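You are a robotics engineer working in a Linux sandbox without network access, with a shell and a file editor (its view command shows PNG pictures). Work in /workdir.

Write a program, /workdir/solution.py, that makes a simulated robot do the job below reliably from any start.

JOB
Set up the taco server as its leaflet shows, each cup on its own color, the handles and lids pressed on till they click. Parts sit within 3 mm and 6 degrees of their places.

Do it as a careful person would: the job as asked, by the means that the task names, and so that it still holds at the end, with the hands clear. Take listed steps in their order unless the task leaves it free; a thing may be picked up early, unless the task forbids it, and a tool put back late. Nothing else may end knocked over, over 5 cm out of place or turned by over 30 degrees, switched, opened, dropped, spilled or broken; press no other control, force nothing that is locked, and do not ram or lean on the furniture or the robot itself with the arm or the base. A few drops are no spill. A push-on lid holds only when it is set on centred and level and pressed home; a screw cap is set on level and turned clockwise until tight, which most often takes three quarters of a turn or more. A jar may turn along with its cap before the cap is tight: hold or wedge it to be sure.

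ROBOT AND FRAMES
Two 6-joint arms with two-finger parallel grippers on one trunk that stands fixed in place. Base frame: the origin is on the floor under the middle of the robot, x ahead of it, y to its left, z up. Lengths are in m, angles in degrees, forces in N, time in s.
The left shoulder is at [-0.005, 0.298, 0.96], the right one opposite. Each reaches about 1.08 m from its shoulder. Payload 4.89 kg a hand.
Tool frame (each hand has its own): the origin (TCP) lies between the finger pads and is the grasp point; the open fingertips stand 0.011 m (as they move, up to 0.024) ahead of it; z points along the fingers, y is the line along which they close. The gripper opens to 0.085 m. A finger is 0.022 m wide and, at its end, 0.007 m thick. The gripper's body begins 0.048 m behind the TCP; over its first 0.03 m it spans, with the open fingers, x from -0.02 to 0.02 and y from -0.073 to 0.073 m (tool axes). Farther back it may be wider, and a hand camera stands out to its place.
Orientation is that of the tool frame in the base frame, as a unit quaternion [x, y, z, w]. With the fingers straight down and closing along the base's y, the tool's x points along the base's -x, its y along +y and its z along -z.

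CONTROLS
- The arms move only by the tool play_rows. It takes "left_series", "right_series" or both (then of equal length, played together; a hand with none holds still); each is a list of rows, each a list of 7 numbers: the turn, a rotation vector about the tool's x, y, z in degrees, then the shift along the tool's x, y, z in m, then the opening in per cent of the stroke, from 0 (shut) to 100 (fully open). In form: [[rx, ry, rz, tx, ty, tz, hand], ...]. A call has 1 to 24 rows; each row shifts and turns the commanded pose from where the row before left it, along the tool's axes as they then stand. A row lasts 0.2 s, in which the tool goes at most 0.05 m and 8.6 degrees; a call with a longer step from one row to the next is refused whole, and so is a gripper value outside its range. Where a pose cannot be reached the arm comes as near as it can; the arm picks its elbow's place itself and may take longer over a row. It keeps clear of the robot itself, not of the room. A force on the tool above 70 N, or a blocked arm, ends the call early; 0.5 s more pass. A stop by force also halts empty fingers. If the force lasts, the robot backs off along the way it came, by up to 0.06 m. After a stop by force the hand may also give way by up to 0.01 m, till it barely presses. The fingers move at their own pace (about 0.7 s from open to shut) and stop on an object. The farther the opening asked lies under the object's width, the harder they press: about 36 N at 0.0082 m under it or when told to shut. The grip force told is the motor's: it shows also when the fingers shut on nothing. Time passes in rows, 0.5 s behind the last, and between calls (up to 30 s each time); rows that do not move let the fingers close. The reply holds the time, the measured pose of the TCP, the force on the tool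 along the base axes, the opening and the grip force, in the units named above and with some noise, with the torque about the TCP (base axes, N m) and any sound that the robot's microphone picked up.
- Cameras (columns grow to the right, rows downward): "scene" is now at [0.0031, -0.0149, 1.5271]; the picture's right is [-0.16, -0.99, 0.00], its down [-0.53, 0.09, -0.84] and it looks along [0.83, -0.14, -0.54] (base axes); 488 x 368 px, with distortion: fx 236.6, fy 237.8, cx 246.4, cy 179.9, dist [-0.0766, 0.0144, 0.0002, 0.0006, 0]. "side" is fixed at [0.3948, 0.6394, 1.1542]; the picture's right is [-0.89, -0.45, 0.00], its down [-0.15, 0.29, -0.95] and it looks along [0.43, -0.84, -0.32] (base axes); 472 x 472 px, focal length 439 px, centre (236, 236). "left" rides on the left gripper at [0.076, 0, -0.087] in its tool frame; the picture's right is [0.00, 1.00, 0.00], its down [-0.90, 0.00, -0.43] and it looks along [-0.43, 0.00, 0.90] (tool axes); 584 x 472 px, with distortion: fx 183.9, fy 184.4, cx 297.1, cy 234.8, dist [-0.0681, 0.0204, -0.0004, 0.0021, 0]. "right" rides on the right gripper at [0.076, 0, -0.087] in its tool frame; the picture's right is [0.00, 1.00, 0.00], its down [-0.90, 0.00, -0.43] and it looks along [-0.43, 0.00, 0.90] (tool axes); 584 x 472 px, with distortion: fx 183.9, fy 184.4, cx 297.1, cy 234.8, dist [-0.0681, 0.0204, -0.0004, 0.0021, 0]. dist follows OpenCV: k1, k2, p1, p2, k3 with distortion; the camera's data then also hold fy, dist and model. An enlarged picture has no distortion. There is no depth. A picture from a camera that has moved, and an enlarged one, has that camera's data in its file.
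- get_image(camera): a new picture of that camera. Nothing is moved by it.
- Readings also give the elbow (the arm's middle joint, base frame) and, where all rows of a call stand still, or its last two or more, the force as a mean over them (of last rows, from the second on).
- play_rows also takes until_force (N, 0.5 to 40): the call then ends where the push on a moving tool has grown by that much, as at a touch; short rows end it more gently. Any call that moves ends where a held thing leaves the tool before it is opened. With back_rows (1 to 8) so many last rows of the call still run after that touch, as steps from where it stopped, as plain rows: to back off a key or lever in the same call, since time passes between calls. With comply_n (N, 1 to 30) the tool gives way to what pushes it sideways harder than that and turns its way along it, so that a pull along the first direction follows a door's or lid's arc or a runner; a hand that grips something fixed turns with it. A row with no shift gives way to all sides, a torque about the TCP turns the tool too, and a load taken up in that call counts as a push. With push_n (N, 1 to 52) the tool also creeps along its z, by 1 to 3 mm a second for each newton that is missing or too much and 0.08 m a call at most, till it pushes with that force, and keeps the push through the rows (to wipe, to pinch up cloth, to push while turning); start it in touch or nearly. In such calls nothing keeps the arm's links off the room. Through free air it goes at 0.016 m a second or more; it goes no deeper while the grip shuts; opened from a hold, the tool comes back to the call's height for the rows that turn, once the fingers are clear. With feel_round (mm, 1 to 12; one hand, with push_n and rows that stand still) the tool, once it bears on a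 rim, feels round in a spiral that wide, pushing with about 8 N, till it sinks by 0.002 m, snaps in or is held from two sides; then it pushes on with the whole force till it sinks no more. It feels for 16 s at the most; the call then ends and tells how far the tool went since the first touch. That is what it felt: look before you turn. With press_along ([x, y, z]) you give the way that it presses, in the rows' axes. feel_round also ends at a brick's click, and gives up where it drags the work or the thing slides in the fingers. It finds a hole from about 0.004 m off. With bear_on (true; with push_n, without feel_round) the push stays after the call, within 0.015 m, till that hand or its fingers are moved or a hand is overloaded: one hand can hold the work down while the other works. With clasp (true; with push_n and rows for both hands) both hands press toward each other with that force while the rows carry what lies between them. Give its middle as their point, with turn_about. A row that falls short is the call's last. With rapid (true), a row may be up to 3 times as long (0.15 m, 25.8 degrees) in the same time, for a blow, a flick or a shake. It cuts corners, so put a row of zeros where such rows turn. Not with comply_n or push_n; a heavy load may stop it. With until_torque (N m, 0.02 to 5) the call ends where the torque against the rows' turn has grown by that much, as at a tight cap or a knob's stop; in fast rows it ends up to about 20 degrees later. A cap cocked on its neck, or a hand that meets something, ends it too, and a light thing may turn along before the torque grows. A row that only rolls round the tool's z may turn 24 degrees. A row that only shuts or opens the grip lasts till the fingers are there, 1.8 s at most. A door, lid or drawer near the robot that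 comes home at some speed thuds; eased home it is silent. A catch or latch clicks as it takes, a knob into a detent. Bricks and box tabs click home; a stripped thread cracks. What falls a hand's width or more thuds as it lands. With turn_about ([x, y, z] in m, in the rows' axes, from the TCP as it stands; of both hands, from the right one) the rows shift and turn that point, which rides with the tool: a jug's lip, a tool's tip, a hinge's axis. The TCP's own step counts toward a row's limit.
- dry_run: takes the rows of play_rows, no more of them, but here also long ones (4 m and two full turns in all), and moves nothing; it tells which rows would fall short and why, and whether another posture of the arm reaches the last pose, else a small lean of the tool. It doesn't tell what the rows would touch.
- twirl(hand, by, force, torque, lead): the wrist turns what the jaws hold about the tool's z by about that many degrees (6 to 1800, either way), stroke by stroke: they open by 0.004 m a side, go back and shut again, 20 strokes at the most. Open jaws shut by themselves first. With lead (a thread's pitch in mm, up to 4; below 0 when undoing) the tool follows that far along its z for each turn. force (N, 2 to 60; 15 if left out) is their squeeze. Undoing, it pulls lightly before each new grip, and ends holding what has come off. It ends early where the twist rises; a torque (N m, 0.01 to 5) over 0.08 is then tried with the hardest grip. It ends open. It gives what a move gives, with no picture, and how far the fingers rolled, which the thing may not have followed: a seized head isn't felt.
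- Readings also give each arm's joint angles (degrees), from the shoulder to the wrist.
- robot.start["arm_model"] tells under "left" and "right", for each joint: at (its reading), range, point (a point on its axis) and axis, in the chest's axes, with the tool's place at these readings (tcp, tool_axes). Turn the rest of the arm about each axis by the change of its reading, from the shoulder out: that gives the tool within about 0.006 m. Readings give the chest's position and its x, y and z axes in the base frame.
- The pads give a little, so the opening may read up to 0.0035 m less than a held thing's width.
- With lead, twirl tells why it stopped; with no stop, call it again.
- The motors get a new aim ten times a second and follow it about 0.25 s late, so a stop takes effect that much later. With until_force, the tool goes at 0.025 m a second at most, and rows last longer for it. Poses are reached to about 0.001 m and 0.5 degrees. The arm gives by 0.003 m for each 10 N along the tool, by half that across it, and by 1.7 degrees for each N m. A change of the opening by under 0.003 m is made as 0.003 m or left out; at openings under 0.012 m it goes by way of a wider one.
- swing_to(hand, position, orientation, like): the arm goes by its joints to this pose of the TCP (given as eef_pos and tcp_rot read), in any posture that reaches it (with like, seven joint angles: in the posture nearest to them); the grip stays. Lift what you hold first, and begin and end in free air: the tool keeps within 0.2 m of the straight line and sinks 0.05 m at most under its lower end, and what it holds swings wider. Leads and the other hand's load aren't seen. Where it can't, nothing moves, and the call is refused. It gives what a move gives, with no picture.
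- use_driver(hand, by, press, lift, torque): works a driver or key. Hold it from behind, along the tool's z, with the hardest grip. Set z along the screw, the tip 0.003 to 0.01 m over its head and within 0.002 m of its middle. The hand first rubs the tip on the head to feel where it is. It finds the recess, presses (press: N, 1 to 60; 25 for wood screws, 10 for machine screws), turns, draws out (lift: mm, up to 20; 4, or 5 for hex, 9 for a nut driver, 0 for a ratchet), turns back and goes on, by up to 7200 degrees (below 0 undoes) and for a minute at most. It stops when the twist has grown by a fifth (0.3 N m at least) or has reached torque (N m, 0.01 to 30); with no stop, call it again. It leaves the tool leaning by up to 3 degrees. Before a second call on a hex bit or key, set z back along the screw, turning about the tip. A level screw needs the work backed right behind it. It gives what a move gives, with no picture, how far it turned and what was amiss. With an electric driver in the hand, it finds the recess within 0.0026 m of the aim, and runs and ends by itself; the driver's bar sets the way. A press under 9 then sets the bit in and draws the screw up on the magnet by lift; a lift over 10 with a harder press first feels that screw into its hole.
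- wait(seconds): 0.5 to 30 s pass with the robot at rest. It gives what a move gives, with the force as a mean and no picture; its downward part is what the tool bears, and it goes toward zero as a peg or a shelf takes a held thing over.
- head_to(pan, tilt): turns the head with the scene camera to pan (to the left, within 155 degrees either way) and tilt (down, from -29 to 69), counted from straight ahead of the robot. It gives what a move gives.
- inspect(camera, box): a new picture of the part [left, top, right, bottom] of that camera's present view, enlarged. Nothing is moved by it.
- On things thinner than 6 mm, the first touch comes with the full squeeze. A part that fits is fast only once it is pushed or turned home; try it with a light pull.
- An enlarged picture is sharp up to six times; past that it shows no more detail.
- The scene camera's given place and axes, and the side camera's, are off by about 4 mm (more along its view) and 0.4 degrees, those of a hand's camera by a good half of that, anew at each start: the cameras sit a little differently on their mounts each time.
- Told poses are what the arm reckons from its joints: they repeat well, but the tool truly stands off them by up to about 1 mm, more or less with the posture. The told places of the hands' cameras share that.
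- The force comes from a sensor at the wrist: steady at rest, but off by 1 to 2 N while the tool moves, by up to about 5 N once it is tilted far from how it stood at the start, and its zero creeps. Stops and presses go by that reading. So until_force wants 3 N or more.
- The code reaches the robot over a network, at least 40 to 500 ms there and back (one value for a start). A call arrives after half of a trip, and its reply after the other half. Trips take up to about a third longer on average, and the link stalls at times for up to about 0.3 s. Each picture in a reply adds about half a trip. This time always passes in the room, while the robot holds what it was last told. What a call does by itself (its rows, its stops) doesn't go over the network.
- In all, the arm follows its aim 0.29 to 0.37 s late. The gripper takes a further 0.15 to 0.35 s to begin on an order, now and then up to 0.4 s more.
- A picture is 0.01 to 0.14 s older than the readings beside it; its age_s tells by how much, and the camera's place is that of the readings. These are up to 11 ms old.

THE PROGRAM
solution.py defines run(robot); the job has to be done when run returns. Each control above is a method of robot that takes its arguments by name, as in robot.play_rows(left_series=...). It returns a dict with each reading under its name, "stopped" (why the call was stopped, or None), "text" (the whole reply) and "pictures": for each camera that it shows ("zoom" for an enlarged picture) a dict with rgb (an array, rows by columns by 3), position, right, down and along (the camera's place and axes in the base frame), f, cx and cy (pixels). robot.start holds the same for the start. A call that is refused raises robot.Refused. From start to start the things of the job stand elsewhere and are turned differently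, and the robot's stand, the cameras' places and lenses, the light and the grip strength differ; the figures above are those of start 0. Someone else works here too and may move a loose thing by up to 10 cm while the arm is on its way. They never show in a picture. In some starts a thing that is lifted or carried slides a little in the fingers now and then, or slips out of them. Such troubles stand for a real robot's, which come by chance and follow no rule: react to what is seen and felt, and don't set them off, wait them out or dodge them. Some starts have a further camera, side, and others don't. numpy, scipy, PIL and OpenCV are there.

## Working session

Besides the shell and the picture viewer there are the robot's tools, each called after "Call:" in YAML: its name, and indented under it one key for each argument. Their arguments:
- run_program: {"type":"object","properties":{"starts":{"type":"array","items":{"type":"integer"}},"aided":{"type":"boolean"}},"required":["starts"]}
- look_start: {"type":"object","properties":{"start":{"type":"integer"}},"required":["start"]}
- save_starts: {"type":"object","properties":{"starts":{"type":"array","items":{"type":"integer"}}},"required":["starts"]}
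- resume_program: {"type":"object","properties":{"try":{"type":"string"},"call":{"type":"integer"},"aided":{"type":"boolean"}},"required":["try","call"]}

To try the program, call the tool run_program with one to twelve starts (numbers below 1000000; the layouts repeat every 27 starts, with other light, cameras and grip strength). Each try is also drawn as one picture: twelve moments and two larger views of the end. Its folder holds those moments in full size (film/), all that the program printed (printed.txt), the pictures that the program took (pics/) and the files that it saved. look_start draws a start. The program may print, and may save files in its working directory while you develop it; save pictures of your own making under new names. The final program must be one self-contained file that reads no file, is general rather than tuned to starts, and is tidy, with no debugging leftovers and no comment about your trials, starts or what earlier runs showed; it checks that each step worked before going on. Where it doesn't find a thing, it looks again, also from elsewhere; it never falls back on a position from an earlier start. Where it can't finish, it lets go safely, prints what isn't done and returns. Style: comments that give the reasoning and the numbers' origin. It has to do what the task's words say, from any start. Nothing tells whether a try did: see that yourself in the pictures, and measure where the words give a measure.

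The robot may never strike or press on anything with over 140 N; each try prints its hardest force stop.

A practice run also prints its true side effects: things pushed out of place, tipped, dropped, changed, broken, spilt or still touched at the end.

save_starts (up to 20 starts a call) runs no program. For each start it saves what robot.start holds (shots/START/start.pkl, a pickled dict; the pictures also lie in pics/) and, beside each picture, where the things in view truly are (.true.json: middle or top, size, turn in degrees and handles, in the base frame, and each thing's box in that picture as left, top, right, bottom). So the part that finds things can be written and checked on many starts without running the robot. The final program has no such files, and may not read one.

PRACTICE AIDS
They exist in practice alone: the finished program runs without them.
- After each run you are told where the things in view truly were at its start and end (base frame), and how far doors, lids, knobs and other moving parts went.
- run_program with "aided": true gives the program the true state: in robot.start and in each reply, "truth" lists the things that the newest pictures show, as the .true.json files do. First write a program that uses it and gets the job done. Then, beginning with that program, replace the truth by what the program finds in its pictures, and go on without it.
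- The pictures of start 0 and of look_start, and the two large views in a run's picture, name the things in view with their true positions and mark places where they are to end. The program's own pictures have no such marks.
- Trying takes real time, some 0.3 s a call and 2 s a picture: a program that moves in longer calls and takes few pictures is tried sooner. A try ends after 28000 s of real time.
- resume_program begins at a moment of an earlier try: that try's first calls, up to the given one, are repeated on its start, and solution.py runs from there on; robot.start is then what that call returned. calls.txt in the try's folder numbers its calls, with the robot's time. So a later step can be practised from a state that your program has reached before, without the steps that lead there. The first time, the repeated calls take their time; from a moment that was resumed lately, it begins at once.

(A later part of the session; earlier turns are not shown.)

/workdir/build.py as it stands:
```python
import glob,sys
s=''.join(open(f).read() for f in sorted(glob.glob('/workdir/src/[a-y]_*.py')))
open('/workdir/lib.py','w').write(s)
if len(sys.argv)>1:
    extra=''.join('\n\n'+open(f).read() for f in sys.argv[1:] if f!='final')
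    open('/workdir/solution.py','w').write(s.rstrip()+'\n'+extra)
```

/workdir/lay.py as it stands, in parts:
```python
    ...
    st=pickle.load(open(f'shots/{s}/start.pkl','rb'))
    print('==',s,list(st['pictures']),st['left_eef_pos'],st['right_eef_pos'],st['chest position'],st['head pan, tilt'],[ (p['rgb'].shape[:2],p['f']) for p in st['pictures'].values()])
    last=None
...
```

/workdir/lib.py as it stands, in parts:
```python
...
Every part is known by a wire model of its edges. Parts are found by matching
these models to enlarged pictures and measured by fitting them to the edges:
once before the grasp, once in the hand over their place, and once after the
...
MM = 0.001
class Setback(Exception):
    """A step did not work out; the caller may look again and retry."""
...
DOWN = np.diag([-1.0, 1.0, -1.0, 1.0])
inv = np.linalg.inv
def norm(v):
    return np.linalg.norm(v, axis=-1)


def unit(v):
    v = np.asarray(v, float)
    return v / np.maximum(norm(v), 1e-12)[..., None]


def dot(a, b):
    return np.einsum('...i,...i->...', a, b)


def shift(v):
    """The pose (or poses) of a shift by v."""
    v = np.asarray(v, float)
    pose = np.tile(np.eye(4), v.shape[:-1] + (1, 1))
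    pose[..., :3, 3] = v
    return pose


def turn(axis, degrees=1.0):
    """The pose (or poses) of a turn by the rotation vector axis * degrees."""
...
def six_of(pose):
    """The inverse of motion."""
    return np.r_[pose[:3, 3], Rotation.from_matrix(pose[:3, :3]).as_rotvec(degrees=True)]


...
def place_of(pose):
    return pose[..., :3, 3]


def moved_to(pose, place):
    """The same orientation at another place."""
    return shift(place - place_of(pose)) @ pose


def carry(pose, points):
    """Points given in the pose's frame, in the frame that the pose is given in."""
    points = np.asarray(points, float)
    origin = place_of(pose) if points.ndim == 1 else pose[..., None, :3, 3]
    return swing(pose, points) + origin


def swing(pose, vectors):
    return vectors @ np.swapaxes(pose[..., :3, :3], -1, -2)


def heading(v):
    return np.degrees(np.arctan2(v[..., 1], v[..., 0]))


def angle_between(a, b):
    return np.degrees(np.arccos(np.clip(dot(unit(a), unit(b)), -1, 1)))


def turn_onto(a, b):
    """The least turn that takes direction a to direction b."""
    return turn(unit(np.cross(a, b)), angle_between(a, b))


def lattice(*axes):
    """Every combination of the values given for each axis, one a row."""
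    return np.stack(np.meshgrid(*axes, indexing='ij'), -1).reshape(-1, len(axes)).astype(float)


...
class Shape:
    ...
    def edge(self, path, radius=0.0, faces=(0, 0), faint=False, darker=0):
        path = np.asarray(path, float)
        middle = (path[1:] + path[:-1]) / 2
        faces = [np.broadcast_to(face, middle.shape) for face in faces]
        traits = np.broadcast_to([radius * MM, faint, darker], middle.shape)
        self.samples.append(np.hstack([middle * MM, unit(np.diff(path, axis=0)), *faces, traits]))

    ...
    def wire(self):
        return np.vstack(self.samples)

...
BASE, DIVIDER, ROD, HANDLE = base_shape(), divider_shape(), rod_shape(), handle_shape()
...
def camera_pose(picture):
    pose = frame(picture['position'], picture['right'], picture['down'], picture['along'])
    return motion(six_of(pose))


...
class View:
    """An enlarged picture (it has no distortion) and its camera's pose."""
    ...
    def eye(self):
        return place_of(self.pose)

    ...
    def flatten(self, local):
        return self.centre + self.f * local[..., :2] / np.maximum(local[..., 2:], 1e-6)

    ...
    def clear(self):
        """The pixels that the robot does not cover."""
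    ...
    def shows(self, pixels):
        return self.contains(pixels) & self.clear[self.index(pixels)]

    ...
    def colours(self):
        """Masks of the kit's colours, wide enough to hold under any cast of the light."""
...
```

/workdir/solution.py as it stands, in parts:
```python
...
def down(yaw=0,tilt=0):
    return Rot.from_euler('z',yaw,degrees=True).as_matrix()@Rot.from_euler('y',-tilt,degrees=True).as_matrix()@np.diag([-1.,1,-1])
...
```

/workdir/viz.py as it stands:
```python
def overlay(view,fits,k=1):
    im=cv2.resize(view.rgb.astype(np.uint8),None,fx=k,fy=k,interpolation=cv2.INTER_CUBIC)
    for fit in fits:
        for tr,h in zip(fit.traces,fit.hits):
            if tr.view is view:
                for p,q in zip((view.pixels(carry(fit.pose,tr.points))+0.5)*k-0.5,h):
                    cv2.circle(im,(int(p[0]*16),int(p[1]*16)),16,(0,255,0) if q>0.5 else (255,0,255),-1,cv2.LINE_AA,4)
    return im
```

View /workdir/pics/m.png

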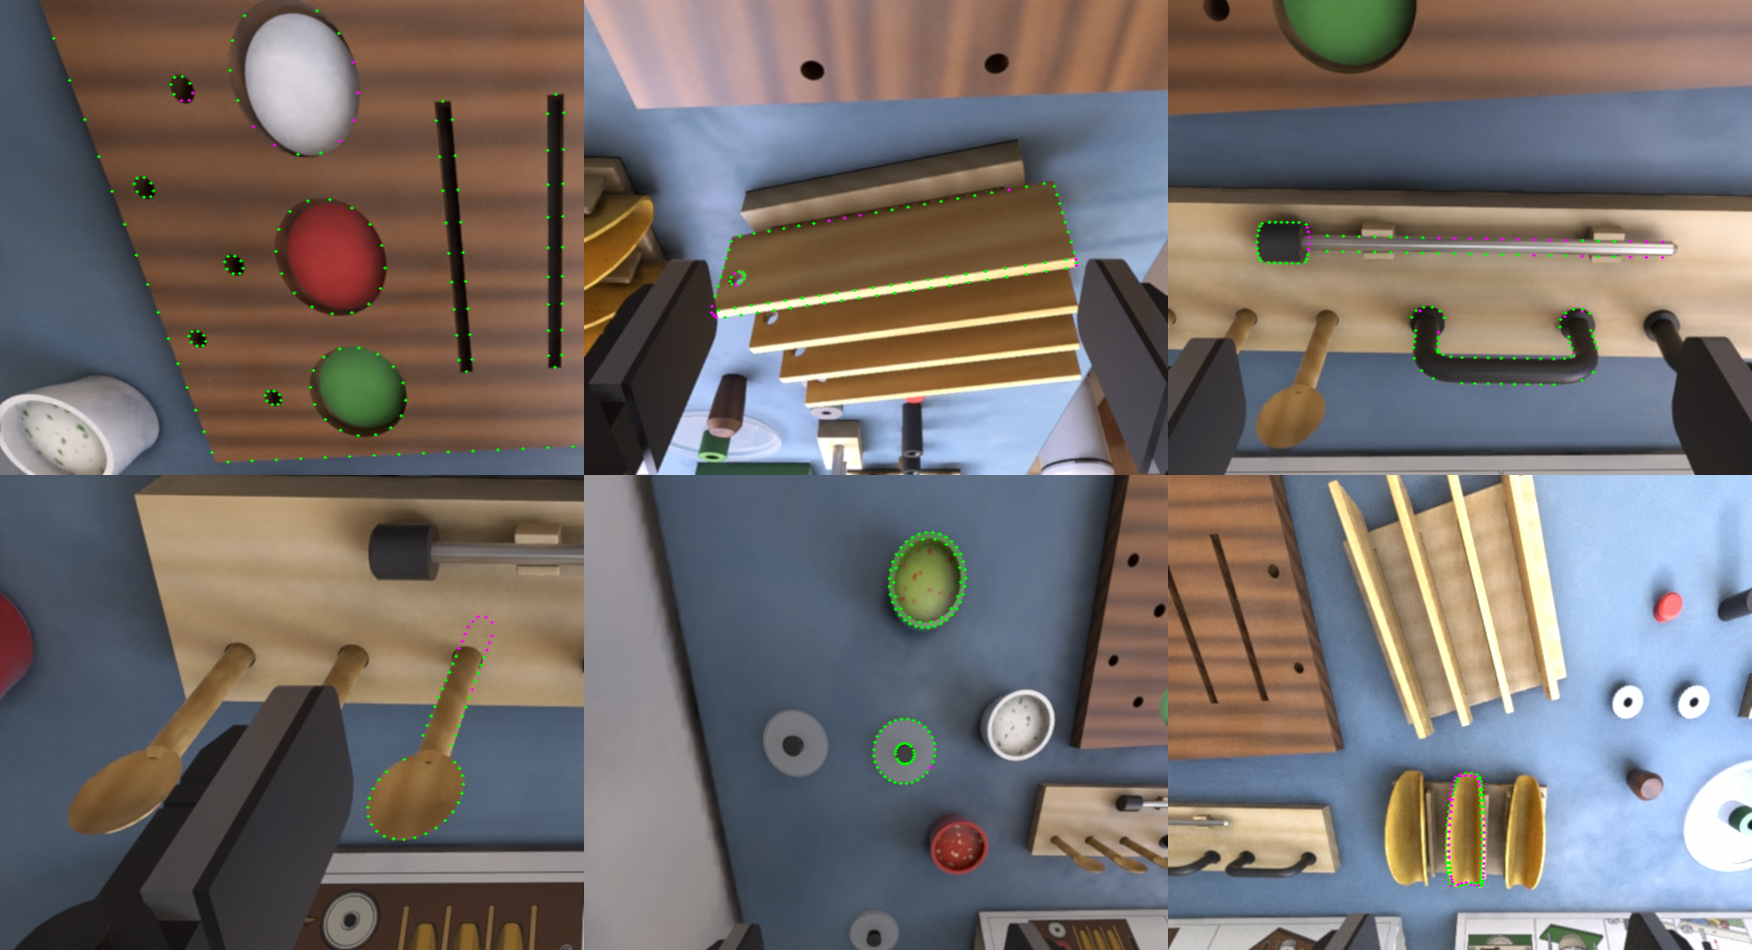

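```bash
cd /workdir
cat > src/e_arm.py <<'E'
# --------------------------------------------------------------------------
# The robot
# --------------------------------------------------------------------------

STROKE = 85.3 * MM
PAD_HALF_WIDTH = 11 * MM
ROW_SHIFT, ROW_TURN, ROWS_A_CALL = 0.04, 8.0, 24  # a little under what play_rows allows


def tip_ahead(opening):
    """How far the fingertips stand ahead of the TCP: they swing on links 57 mm long."""
    return np.sqrt(0.057 ** 2 - (opening / 2 - 0.006) ** 2) - 0.0325


def hand_boxes(opening):
    """Boxes round the gripper in the tool's frame, as measured in pictures of it."""
    tip, half = tip_ahead(opening) / MM, opening / 2 / MM
    boxes = [((-19, -48 - 0.7 * half, tip - 75), (19, 48 + 0.7 * half, tip - 60)),  # links
             ((-20, -64 - 0.3 * half, -100), (20, 64 + 0.3 * half, tip - 75)),
             ((-38, -38, -220), (38, 38, -90)),    # body
             ((-56, -17, -126), (-30, 17, -80)),   # the box on its back
             ((84, -17, -125), (100, 17, -82)),    # camera
             ((38, -17, -125), (84, 17, -91))]
    for side in (1, -1):
        for wide, inner, outer, back, front in ((11, 0, 6.5, 38, 0),      # pad
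                                                (7.5, 6.5, 13.5, 45, 7),  # its carrier
                                                (14, 0, 32, 60, 42)):     # knuckle
            low, high = sorted((side * (half + inner), side * (half + outer)))
            boxes.append(((-wide, low, tip - back), (wide, high, tip - front)))
    return np.array(boxes) * MM


def between(start, end, step=ROW_SHIFT, long_way=False):
    """Poses from start (left out) to end, at most one row apart.

    The turn about the vertical is made on its own, so that what is held stays upright.
    """
    change = end[:3, :3] @ start[:3, :3].T
    yaw = np.degrees(np.arctan2(change[1, 0] - change[0, 1], change[0, 0] + change[1, 1]))
    rest = six_of(turn(Z, -yaw) @ end @ inv(start))[3:]
    yaw -= long_way * np.copysign(360, yaw)
    way = place_of(end) - place_of(start)
    count = int(max(norm(way) / step, np.hypot(yaw, norm(rest)) / ROW_TURN)) + 1
    share = np.arange(1, count + 1) / count
    return moved_to(turn(Z, yaw * share) @ turn(rest, share) @ start,
                    place_of(start) + share[:, None] * way)


class Camera:
    """A camera's lens and place, so as to ask for the enlarged picture of some points."""

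    SHARPEST = 6  # an enlarged picture gains no detail past this

    def __init__(self, rig, name, picture, carrier=lambda: np.eye(4)):
        self.rig, self.name, self.lens, self.carrier = rig, name, picture, carrier
        self.size = np.array(picture['rgb'].shape[1::-1])
        self.mount = inv(carrier()) @ camera_pose(picture)
        self.error = np.eye(4)  # from its told pose to its true one

    def view(self, points):
        lens = self.lens
        local = carry(inv(self.carrier() @ self.mount @ self.error), points)
        flat = np.clip(local[:, :2] / np.maximum(local[:, 2:], 0.01), -2, 2)
        k1, k2 = lens.get('dist', (0, 0))[:2]
        square = dot(flat, flat)[:, None]
        pixels = (lens['cx'], lens['cy']) + lens['f'] * flat * (1 + square * (k1 + k2 * square))
        low, high = np.clip([pixels.min(0), pixels.max(0)], 0, self.size)
        half = max(((high - low) / self.size).max(), 1 / self.SHARPEST) * self.size / 2
        middle = np.clip((low + high) / 2, half, self.size - half)
        box = [int(round(v)) for v in (*(middle - half), *(middle + half))]
        picture = self.rig.robot.inspect(camera=self.name, box=box)['pictures']['zoom']
        return View(picture, camera_pose(picture) @ self.error, self.rig.screens())


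class Arm:
    """One arm with its gripper and its camera."""

    LEAST_ELBOW = 9    # nearer to full stretch the arm follows its rows badly
    WRIST_RANGE = 171  # its stop is at 175

    def __init__(self, rig, side):
        self.rig, self.side = rig, side
        model = rig.robot.start['arm_model'][side]
        joints = np.array(model['point']) + rig.readings['chest position']
        across, tool = unit(model['axis'][1]), unit(model['axis'][6])
        self.root = joints[0]
        self.upper = norm(np.cross(joints[3] - joints[1], across))
        self.fore = norm(np.cross(joints[4] - joints[3], across))
        # The upper arm, the forearm and the hand each swing in a plane of their own.
        self.planes = (joints[[1, 3, 5]] - self.root) @ across
        to_tcp = np.array(model['tcp']) - model['point'][5]
        self.wrist_link, self.hand_length = norm(np.cross(to_tcp, tool)), abs(to_tcp @ tool)
        self.opening = self.width  # as last asked for
        self.camera = Camera(rig, side, rig.robot.start['pictures'][side], lambda: self.pose)
        self.calibrated = False

    def reading(self, name):
        return self.rig.readings[f'{self.side}_{name}']

    @property
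    def pose(self):
        pose = shift(self.reading('eef_pos'))
        pose[:3, :3] = Rotation.from_quat(self.reading('tcp_rot')).as_matrix()
        return pose

    @property
    def width(self):
        return self.reading('width')

    def posture(self, poses):
        """The arm, elbow up, for tool poses: its links, its wrist's roll, and if it gets there.

        A link is a capsule: two ends and a radius.
        """
        tcp, along = place_of(poses), poses[..., :3, 2]
        hand = tcp - self.hand_length * along
        away = hand - self.root
        distance = np.maximum(norm(away[..., :2]), 0.15)
        bearing = np.radians(heading(away)) - np.arcsin(self.planes[2] / distance)
        out = np.stack([np.cos(bearing), np.sin(bearing), 0 * bearing], -1)
        across = np.cross(Z, out)
        link = unit(np.cross(along, across))
        middle = hand - self.wrist_link * link
        wrist = middle + (self.planes[1] - self.planes[2]) * across
        far, high = dot(wrist - self.root, out), (wrist - self.root)[..., 2]
        stretch = np.hypot(far, high)
        bend = (stretch ** 2 - self.upper ** 2 - self.fore ** 2) / (2 * self.upper * self.fore)
        rise = np.arctan2(high, far) + np.arccos(np.clip(
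            (stretch ** 2 + self.upper ** 2 - self.fore ** 2) / (2 * stretch * self.upper), -1, 1))
        upper = self.upper * (np.cos(rise)[..., None] * out + np.sin(rise)[..., None] * Z)
        shoulder = self.root + self.planes[0] * across
        elbow = self.root + self.planes[1] * across + upper
        back = -poses[..., :3, 0]
        roll = np.degrees(np.arctan2(dot(np.cross(link, back), along), dot(link, back)))
        reached = ((bend < np.cos(np.radians(self.LEAST_ELBOW))) & (far > 0.2)
                   & (np.abs(roll) < self.WRIST_RANGE) & (np.abs(dot(along, across)) < 0.9))
        links = [(shoulder, shoulder + upper, 0.07), (shoulder + upper, elbow, 0.07),
                 (elbow, wrist, 0.05), (wrist + 0.02 * unit(wrist - middle), middle, 0.045),
                 (middle - 0.02 * link, hand, 0.045), (hand - 0.02 * along, tcp - 0.17 * along, 0.04)]
        return links, roll, reached

    def spheres(self, poses):
        """Centres and radii of spheres that cover the arm from its elbow on."""
        links = self.posture(poses)[0][1:]
        centres = [a + share * (b - a) for a, b, _ in links for share in (0, 0.25, 0.5, 0.75, 1)]
        return np.stack(centres, -2), np.repeat([link[2] for link in links], 5)

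    def screens(self):
        """The arm as boxes that hide things from the cameras."""
        screens = [(self.pose, hand_boxes(self.width))]
        for a, b, radius in self.posture(self.pose)[0]:
            box = np.array([[-radius] * 3, [radius, radius, norm(b - a) + radius]])
            screens.append((shift(a) @ turn_onto(Z + 1e-6 * X, b - a), [box]))
        return screens

    def play(self, steps, **options):
        """Play steps of six numbers (shift, turn). Gives the reason of a stop, if any."""
        hand = float(np.clip(100 * self.opening / STROKE, 0, 100))
        rows = [[*map(float, step[3:]), *map(float, step[:3]), hand] for step in steps]
        for first in range(0, len(rows), ROWS_A_CALL):
            series = {f'{self.side}_series': rows[first:first + ROWS_A_CALL]}
            stopped = self.rig.note(self.rig.robot.play_rows(**series, **options))
            if stopped:
                return stopped
        return None

    def follow(self, poses, settle=1, **options):
        path = [self.pose, *poses]
        steps = [six_of(inv(a) @ b) for a, b in zip(path, path[1:])]
        return self.play(steps + [np.zeros(6)] * settle, **options)

    def move(self, pose, step=0.02, **options):
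        return self.follow(between(self.pose, pose, step), **options)

    def nudge(self, way, step=0.02, **options):
        return self.move(shift(way) @ self.pose, step, **options)

    def jaws(self, opening):
        self.opening = opening
        return self.play([np.zeros(6)])


class Rig:
    """The robot with its newest readings."""

    def __init__(self, robot):
        self.robot = robot
        self.readings = dict(robot.start)
        self.sounds = []
        self.arms = [Arm(self, 'right'), Arm(self, 'left')]
        self.head = Camera(self, 'scene', robot.start['pictures']['scene'])

    def note(self, reply):
        self.readings.update(reply)
        if reply.get('heard'):
            self.sounds.append(str(reply['heard']))
        return reply.get('stopped')

    def screens(self):
        return [screen for arm in self.arms for screen in arm.screens()]

    def other(self, arm):
        return self.arms[arm is self.arms[0]]

    def face(self, point):
        """Turn the head to a point."""
        way = point - place_of(self.head.mount)
        tilt = np.clip(90 - angle_between(way, -Z), 0, 68)
        self.note(self.robot.head_to(pan=float(heading(way)), tilt=float(tilt)))
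        self.head.mount = camera_pose(self.robot.get_image(camera='scene')['pictures']['scene'])


E
cat > src/f_room.py <<'E'
# --------------------------------------------------------------------------
# The table, what stands on it, and ways through it
# --------------------------------------------------------------------------

CELL = 4 * MM


def skin(shape):
    """Points on a part's surface, each with a radius, for keeping clear of it."""
    points = [np.c_[shape.wire[:, :3], np.abs(shape.wire[:, 12])]]
    for low, high in shape.solids:
        top = lattice(*[np.linspace(a, b, int((b - a) / (6 * MM)) + 2)
                        for a, b in zip(low[:2], high[:2])], high[2:])
        if shape.round_about == 2:
            top = top[norm(top[:, :2]) <= high[0]]
        points.append(np.c_[top, np.zeros(len(top))])
    return np.vstack(points)


def gap_to(cloud, pose, boxes, enough):
    """The least distance from boxes at a pose to the cloud, or enough if it is more."""
    local = carry(inv(pose), cloud[:, :3])
    reach = enough + cloud[:, 3:]
    near = ((local > boxes[:, 0].min(0) - reach) & (local < boxes[:, 1].max(0) + reach)).all(1)
    if not near.any():
        return enough
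    beyond = np.maximum(boxes[:, 0] - local[near, None], local[near, None] - boxes[:, 1])
    distance = norm(np.maximum(beyond, 0)) + np.minimum(beyond.max(-1), 0)
    return min(enough, (distance.min(1) - cloud[near, 3]).min())


def corners_of(boxes):
    return np.vstack([lattice(*box.T) for box in boxes])


class Part:
    """One part of the kit and where it was last seen."""

    def __init__(self, shape, pose):
        self.shape, self.pose = shape, pose
        self.skin = skin(shape)
        self.seat = None  # its place in the base's frame, once it sits there

    @property
    def middle(self):
        return carry(self.pose, self.shape.middle)

    def cloud(self, pose=None):
        return np.c_[carry(self.pose if pose is None else pose, self.skin[:, :3]), self.skin[:, 3]]

    def surround(self, margin):
        """The corners of a box round the part, for aiming a camera."""
        return carry(self.pose, corners_of([self.shape.bounds + [[-margin], [margin]]]))


class Room:
    """The table top as a grid of cells, the parts on it, and the walls along its far edges."""

    GRID_X, GRID_Y = np.arange(0.3, 1.5, CELL), np.arange(-1.2, 0.9, CELL)
    LEAFLET_SLOPE, LEAFLET_HEIGHT = 2.4, 0.3  # they lean back by about 25 degrees
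    # Unknown things are at least as high as the parts' holders, and mostly lower than this.
    CLUTTER_LOW, CLUTTER_HIGH = 17 * MM, 45 * MM

    def __init__(self, rig, height):
        self.rig, self.height = rig, height
        self.parts = []
        self.walls = []  # (a point on it, its normal into the room)
        self.leaflets = self.clutter = np.zeros((0, 4))
        self.top = self.bare = np.zeros((len(self.GRID_X), len(self.GRID_Y)), bool)

    @property
    def cells(self):
        return lattice(self.GRID_X, self.GRID_Y, [self.height]).reshape(*self.top.shape, 3)

    def sample(self, view):
        """Which cells a view shows, and at which of its pixels."""
        local = carry(inv(view.pose), self.cells)
        pixels = view.flatten(local)
        return view.shows(pixels) & (local[..., 2] > 0), view.index(pixels)

    def find_edges(self, view):
        """Outline the table. Its back and its right end are taken for walls."""
        shown, index = self.sample(view)
        table = ndimage.binary_opening(shown & view.colours['table'][index], iterations=4)
        labels, _ = ndimage.label(table)
        sizes = np.bincount(labels[table])
        table &= sizes[labels] > 0.1 * sizes.max()
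        corners = cv2.boxPoints(cv2.minAreaRect(self.cells[table][:, :2].astype(np.float32)))
        corners = np.c_[corners, np.zeros(4)]
        sides = [((a + b) / 2, unit(corners.mean(0) - (a + b) / 2))
                 for a, b in zip(corners, np.roll(corners, 1, 0))]
        self.top = np.all([(self.cells - point) @ normal > 0 for point, normal in sides], 0)
        self.walls = [max(sides, key=lambda side: side[1] @ way) for way in (Y, -X)]

    def find_clutter(self, views):
        """Map all that is neither bare table nor a known part."""
        bare, covered, pale = np.zeros((3, *self.top.shape), bool)
        for view in views:
            shown, index = self.sample(view)
            shown &= self.top
            bare |= shown & view.colours['table'][index]
            known = np.zeros(view.clear.shape, np.uint8)
            for part in self.parts:
                for box in part.shape.solids:
                    corners = carry(part.pose, corners_of([box + [[-5 * MM], [5 * MM]]]))
                    pixels = view.pixels(corners).clip(-1e4, 1e4)
                    cv2.fillConvexPoly(known, cv2.convexHull(pixels.astype(np.int32)), 1)
            shown &= known[index] == 0
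            covered |= shown
            pale |= shown & ~view.colours['wood'][index]
        # Stray bluish pixels on white paper are no table.
        self.bare = ndimage.binary_opening(bare, iterations=2)
        self.bare |= bare & ndimage.binary_dilation(self.bare, iterations=4)
        covered &= ~self.bare
        # A leaflet is a wide sheet that hides the table right to its back edge.
        sheets = ndimage.binary_opening(ndimage.binary_fill_holes(covered & pale), np.ones((3, 3)))
        sheets = ndimage.binary_opening(
            ndimage.binary_closing(sheets, np.ones((1, 15))) & ~self.bare, np.ones((25, 12)))
        depth = np.cumsum(sheets, 0) * CELL
        sheets &= depth < 0.2
        points = self.cells[sheets]
        points[:, 2] += np.minimum(self.LEAFLET_SLOPE * depth[sheets], self.LEAFLET_HEIGHT)
        self.leaflets = np.c_[points, np.zeros(len(points))]
        inland = ndimage.binary_erosion(self.top, iterations=3)
        points = self.cells[ndimage.binary_opening(covered & ~bare & inland & (depth == 0))]
        self.clutter = np.c_[points, np.zeros(len(points))]

    def obstacles(self, but=None, clutter=CLUTTER_HIGH):
        return np.vstack([self.leaflets, self.clutter + (0, 0, clutter, 0),
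                          *[part.cloud() for part in self.parts if part is not but]])

    def screens(self, but=None):
        return [(part.pose, part.shape.solids) for part in self.parts if part is not but]

    def allows(self, arm, poses, mind_other=False):
        """Which tool poses does the arm reach without coming near a wall (or the other arm)?"""
        allowed = arm.posture(poses)[2]
        centres, radii = arm.spheres(poses)
        hand = carry(poses, corners_of(hand_boxes(STROKE)[:6]))
        for point, normal in self.walls:
            allowed = allowed & ((centres - point) @ normal > radii + 0.02).all(-1)
            allowed = allowed & ((hand - point) @ normal > 0.004).all(-1)
        if mind_other:
            other = self.rig.other(arm)
            theirs = np.vstack([other.spheres(other.pose)[0], place_of(other.pose)])
            ours = np.concatenate([centres, hand], -2)
            allowed = allowed & (norm(ours[..., None, :] - theirs) > 0.13).all((-1, -2))
        return allowed

    def clearance(self, pose, opening, cloud, enough, load=None):
        """The gap round the hand (and its load: a shape and its pose in the hand), up to enough."""
        bodies = [(pose, hand_boxes(opening))]
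        if load:
            bodies.append((pose @ load[1], np.array(load[0].solids)))
        return min(min(gap_to(cloud, *body, enough),
                       carry(body[0], corners_of(body[1]))[:, 2].min() - self.height)
                   for body in bodies)

    def raised(self, arm, pose, height):
        """The pose lifted to that height, and drawn toward the shoulder if it has to be."""
        pose = shift(Z * max(0.0, height - pose[2, 3])) @ pose
        inward = unit((arm.root - place_of(pose)) * (1, 1, 0))
        poses = shift(np.arange(0, 0.1, 0.005)[:, None] * inward) @ pose
        return poses[np.argmax(self.allows(arm, poses))]

    def route(self, arm, goal, cloud, load=None):
        """The lowest way to the goal that passes everything by 2 cm: up, across and down."""
        start, room = arm.pose, 0.02
        opening = max(arm.width, arm.opening)
        needed = [min(self.clearance(end, opening, cloud, room, load) - 2 * MM, 0.01)
                  for end in (start, goal)]
        # Halfway out from the shoulder the hand can take any orientation.
        roomy = arm.root + (0.6, -0.4 * arm.root[1], 0)
        for height in max(start[2, 3], goal[2, 3]) + np.arange(0, 0.25, 0.02):
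            up, over = self.raised(arm, start, height), self.raised(arm, goal, height)
            middle = np.r_[roomy[:2], height]
            for stops, long_way in itertools.product(
                    ([up, over], [moved_to(up, middle), moved_to(over, middle)]), (False, True)):
                legs = [(start, up, needed[0]), (up, stops[0], room), (*stops, room),
                        (stops[1], over, room), (over, goal, needed[1])]
                legs = [(between(a, b, long_way=long_way and i == 2), gap)
                        for i, (a, b, gap) in enumerate(legs) if not np.allclose(a, b, atol=1e-5)]
                path = np.concatenate([start[None]] + [poses for poses, _ in legs])
                # The first rows may still be leaving a tight spot.
                if (self.allows(arm, path[2:], mind_other=True).all()
                        and np.abs(np.diff(arm.posture(path)[1])).max(initial=0) < 90
                        and all(self.clearance(pose, opening, cloud, gap, load) >= gap
                                for poses, gap in legs[::-1] for pose in poses)):
                    return path[1:]
        raise Setback(f'the {arm.side} arm finds no clear way')

    def lookout(self, arm, point, distance, toward=-Z, spins=(0, 45, -45, 90, -90)):
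        """A tool pose from which the hand's camera sees a point, as nearly along toward as can be."""
        out = unit((point - arm.root) * (1, 1, 0))
        spin, lean, sway, off_axis = lattice(spins, range(0, 50, 10), (0, 15, -15, 30, -30),
                                             (-15, -5, 5, 15)).T
        poses = (turn(np.cross(out, Z), lean) @ turn(out, sway) @ turn_onto(-Z, toward)
                 @ turn(Z, spin) @ DOWN)
        # The fingers come into the picture 30 degrees off the tool's axis.
        sight = np.einsum('nij,nj->ni', poses[:, :3, :3], swing(turn(-Y, off_axis), Z))
        poses = moved_to(poses, point - distance * sight - swing(poses, place_of(arm.camera.mount)))
        cost = (angle_between(sight, toward) + 0.1 * np.abs(spin - spins[0])
                + 0.2 * (lean + np.abs(sway)) + 0.5 * np.abs(off_axis - 5))
        cost[~self.allows(arm, poses)] = np.inf
        cloud = self.obstacles()
        for i in np.argsort(cost):
            if np.isfinite(cost[i]) and self.clearance(poses[i], STROKE, cloud, 0.02) >= 0.02:
                return poses[i]
        raise Setback(f'the {arm.side} camera finds no place to look from')


E
cat > dev_collect.py <<'E'
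import pickle
def run(robot):
    rig=Rig(robot); R,L=rig.arms
    truth=robot.start['truth']; tb=[t for t in truth if 'base' in t['name']][0]
    B=shift(np.array(tb['centre'])+[0,0,0.01])@turn(Z,tb['yaw'])
    out={'truth':truth,'model':robot.start['arm_model']}
    def keep(name,v):
        out[name]=dict(rgb=v.rgb.astype(np.uint8),f=v.f,cx=v.centre[0]+.5,cy=v.centre[1]+.5,pose=v.pose,screens=v.screens,q=R.reading('joint angles'))
        return v
    L.move(shift([0.45,0.5,1.05])@DOWN,0.04)
    R.move(shift([0.42,-0.5,1.0])@DOWN,0.04)
    keep('wide0',rig.head.view(lattice((0.5,1.4),(-1.1,0.5),[0.74])))
    rig.face(place_of(B)+[0.05,0,0])
    room=Room(rig,0.74); room.parts.append(Part(BASE,B))
    room.find_edges(keep('wide',rig.head.view(lattice((0.5,1.4),(-1.1,0.5),[0.74]))))
    print([(p.round(3),n.round(3)) for p,n in room.walls])
    keep('sbase',rig.head.view(room.parts[0].surround(0.02)))
    y0=room.walls[0][0][1]; y1=B[1,3]+0.55
    ys=np.linspace(y0,y1,5); 
    for i in range(4):
        for j,xs in enumerate([(0.58,0.9),(0.85,1.17)]):
            keep(f's{i}{j}',rig.head.view(lattice(xs,(ys[i]-0.02,ys[i+1]+0.02),[0.74,0.8])))
    def go(T):
        s=R.follow(room.route(R,T,room.obstacles()),settle=2)
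        e=six_of(inv(T)@R.pose)
        if s or norm(e[:3])>0.003: print('OFF',s,e)
    for k,(spin,tilt,d) in enumerate([(0,(0,0),.22),(90,(0,0),.22),(150,(15,0),.24),(0,(0,-25),.22),(-90,(0,0),.22),(-150,(-15,0),.24),(0,(25,0),.22),(0,(-20,0),.22)]):
        go(room.lookout(R,place_of(B),d,swing(turn(np.r_[tilt,0]),-Z),(spin,)))
        keep(f'c{k}',R.camera.view(room.parts[0].surround(0.01)))
    for i in range(4):
        for j in ((0,1) if i%2==0 else (1,0)):
            c=np.array([(0.73,0.99)[j],(ys[i]+ys[i+1])/2,0.74])
            go(room.lookout(R,c,0.33))
            keep(f'h{i}{j}',R.camera.view(c+lattice((-.16,.16),(-.18,.18),[0.03])))
    pickle.dump(out,open('views.pkl','wb'))
E
python3 build.py dev_collect.py; cat > t2.py <<'E'
from lib import *; import pickle,types
np.set_printoptions(precision=3,suppress=True,linewidth=150)
for s in (0,7):
    st=pickle.load(open(f'shots/{s}/start.pkl','rb'))
    rig=Rig(types.SimpleNamespace(start=st))
    for a in rig.arms:
        l,r,ok=a.posture(a.pose); print(a.upper,a.fore,a.planes,a.wrist_link,a.hand_length,l[2][0],a.reading('elbow'),r,a.reading('joint angles')[6],ok)
room=Room(rig,.74); room.walls=[(np.array([0,-.77,0]),Y)]
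R=rig.arms[0]
for c in ([.73,-.64,.74],[.99,-.64,.74],[.99,.15,.74]):
    T=room.lookout(R,np.array(c),.33); print(T[:3,3],T[:3,2],len(room.route(R,T,room.obstacles())))
print(tip_ahead(0),tip_ahead(.0853),tip_ahead(.0424))
E
python3 t2.py
```

```text
0.4249688114564288 0.39199312492390714 [0.138 0.007 0.134] 0.10002396273676417 0.2420047249093174 [-0.041 -0.382  1.371] [-0.0411, -0.382, 1.3711] -16.90542582970987 -16.9 True
0.42496291441702944 0.39201005636869896 [-0.138 -0.007 -0.134] 0.10004794385726312 0.2420901049814592 [0.188 0.344 1.358] [0.188, 0.344, 1.3579] -27.92502387709836 28.0 True
0.42500541543495746 0.3919847918623016 [0.138 0.007 0.134] 0.09996246743196878 0.24198899790055042 [ 0.072 -0.42   1.385] [0.072, -0.42, 1.385] -38.83430513722538 -38.8 True
0.4250317506008528 0.3920177668833497 [-0.138 -0.007 -0.134] 0.09990872712888108 0.2420149504544849 [0.091 0.428 1.384] [0.091, 0.428, 1.3841] 27.693629507961482 -27.7 True
[ 0.765 -0.608  0.981] [ 0.  0. -1.] 8
[ 0.951 -0.583  0.976] [ 0.169 -0.04  -0.985] 13
[0.93  0.083 0.969] [ 0.426  0.261 -0.866] 22
0.024183330883073555 0.011155211601823666 0.022435962720243646
```

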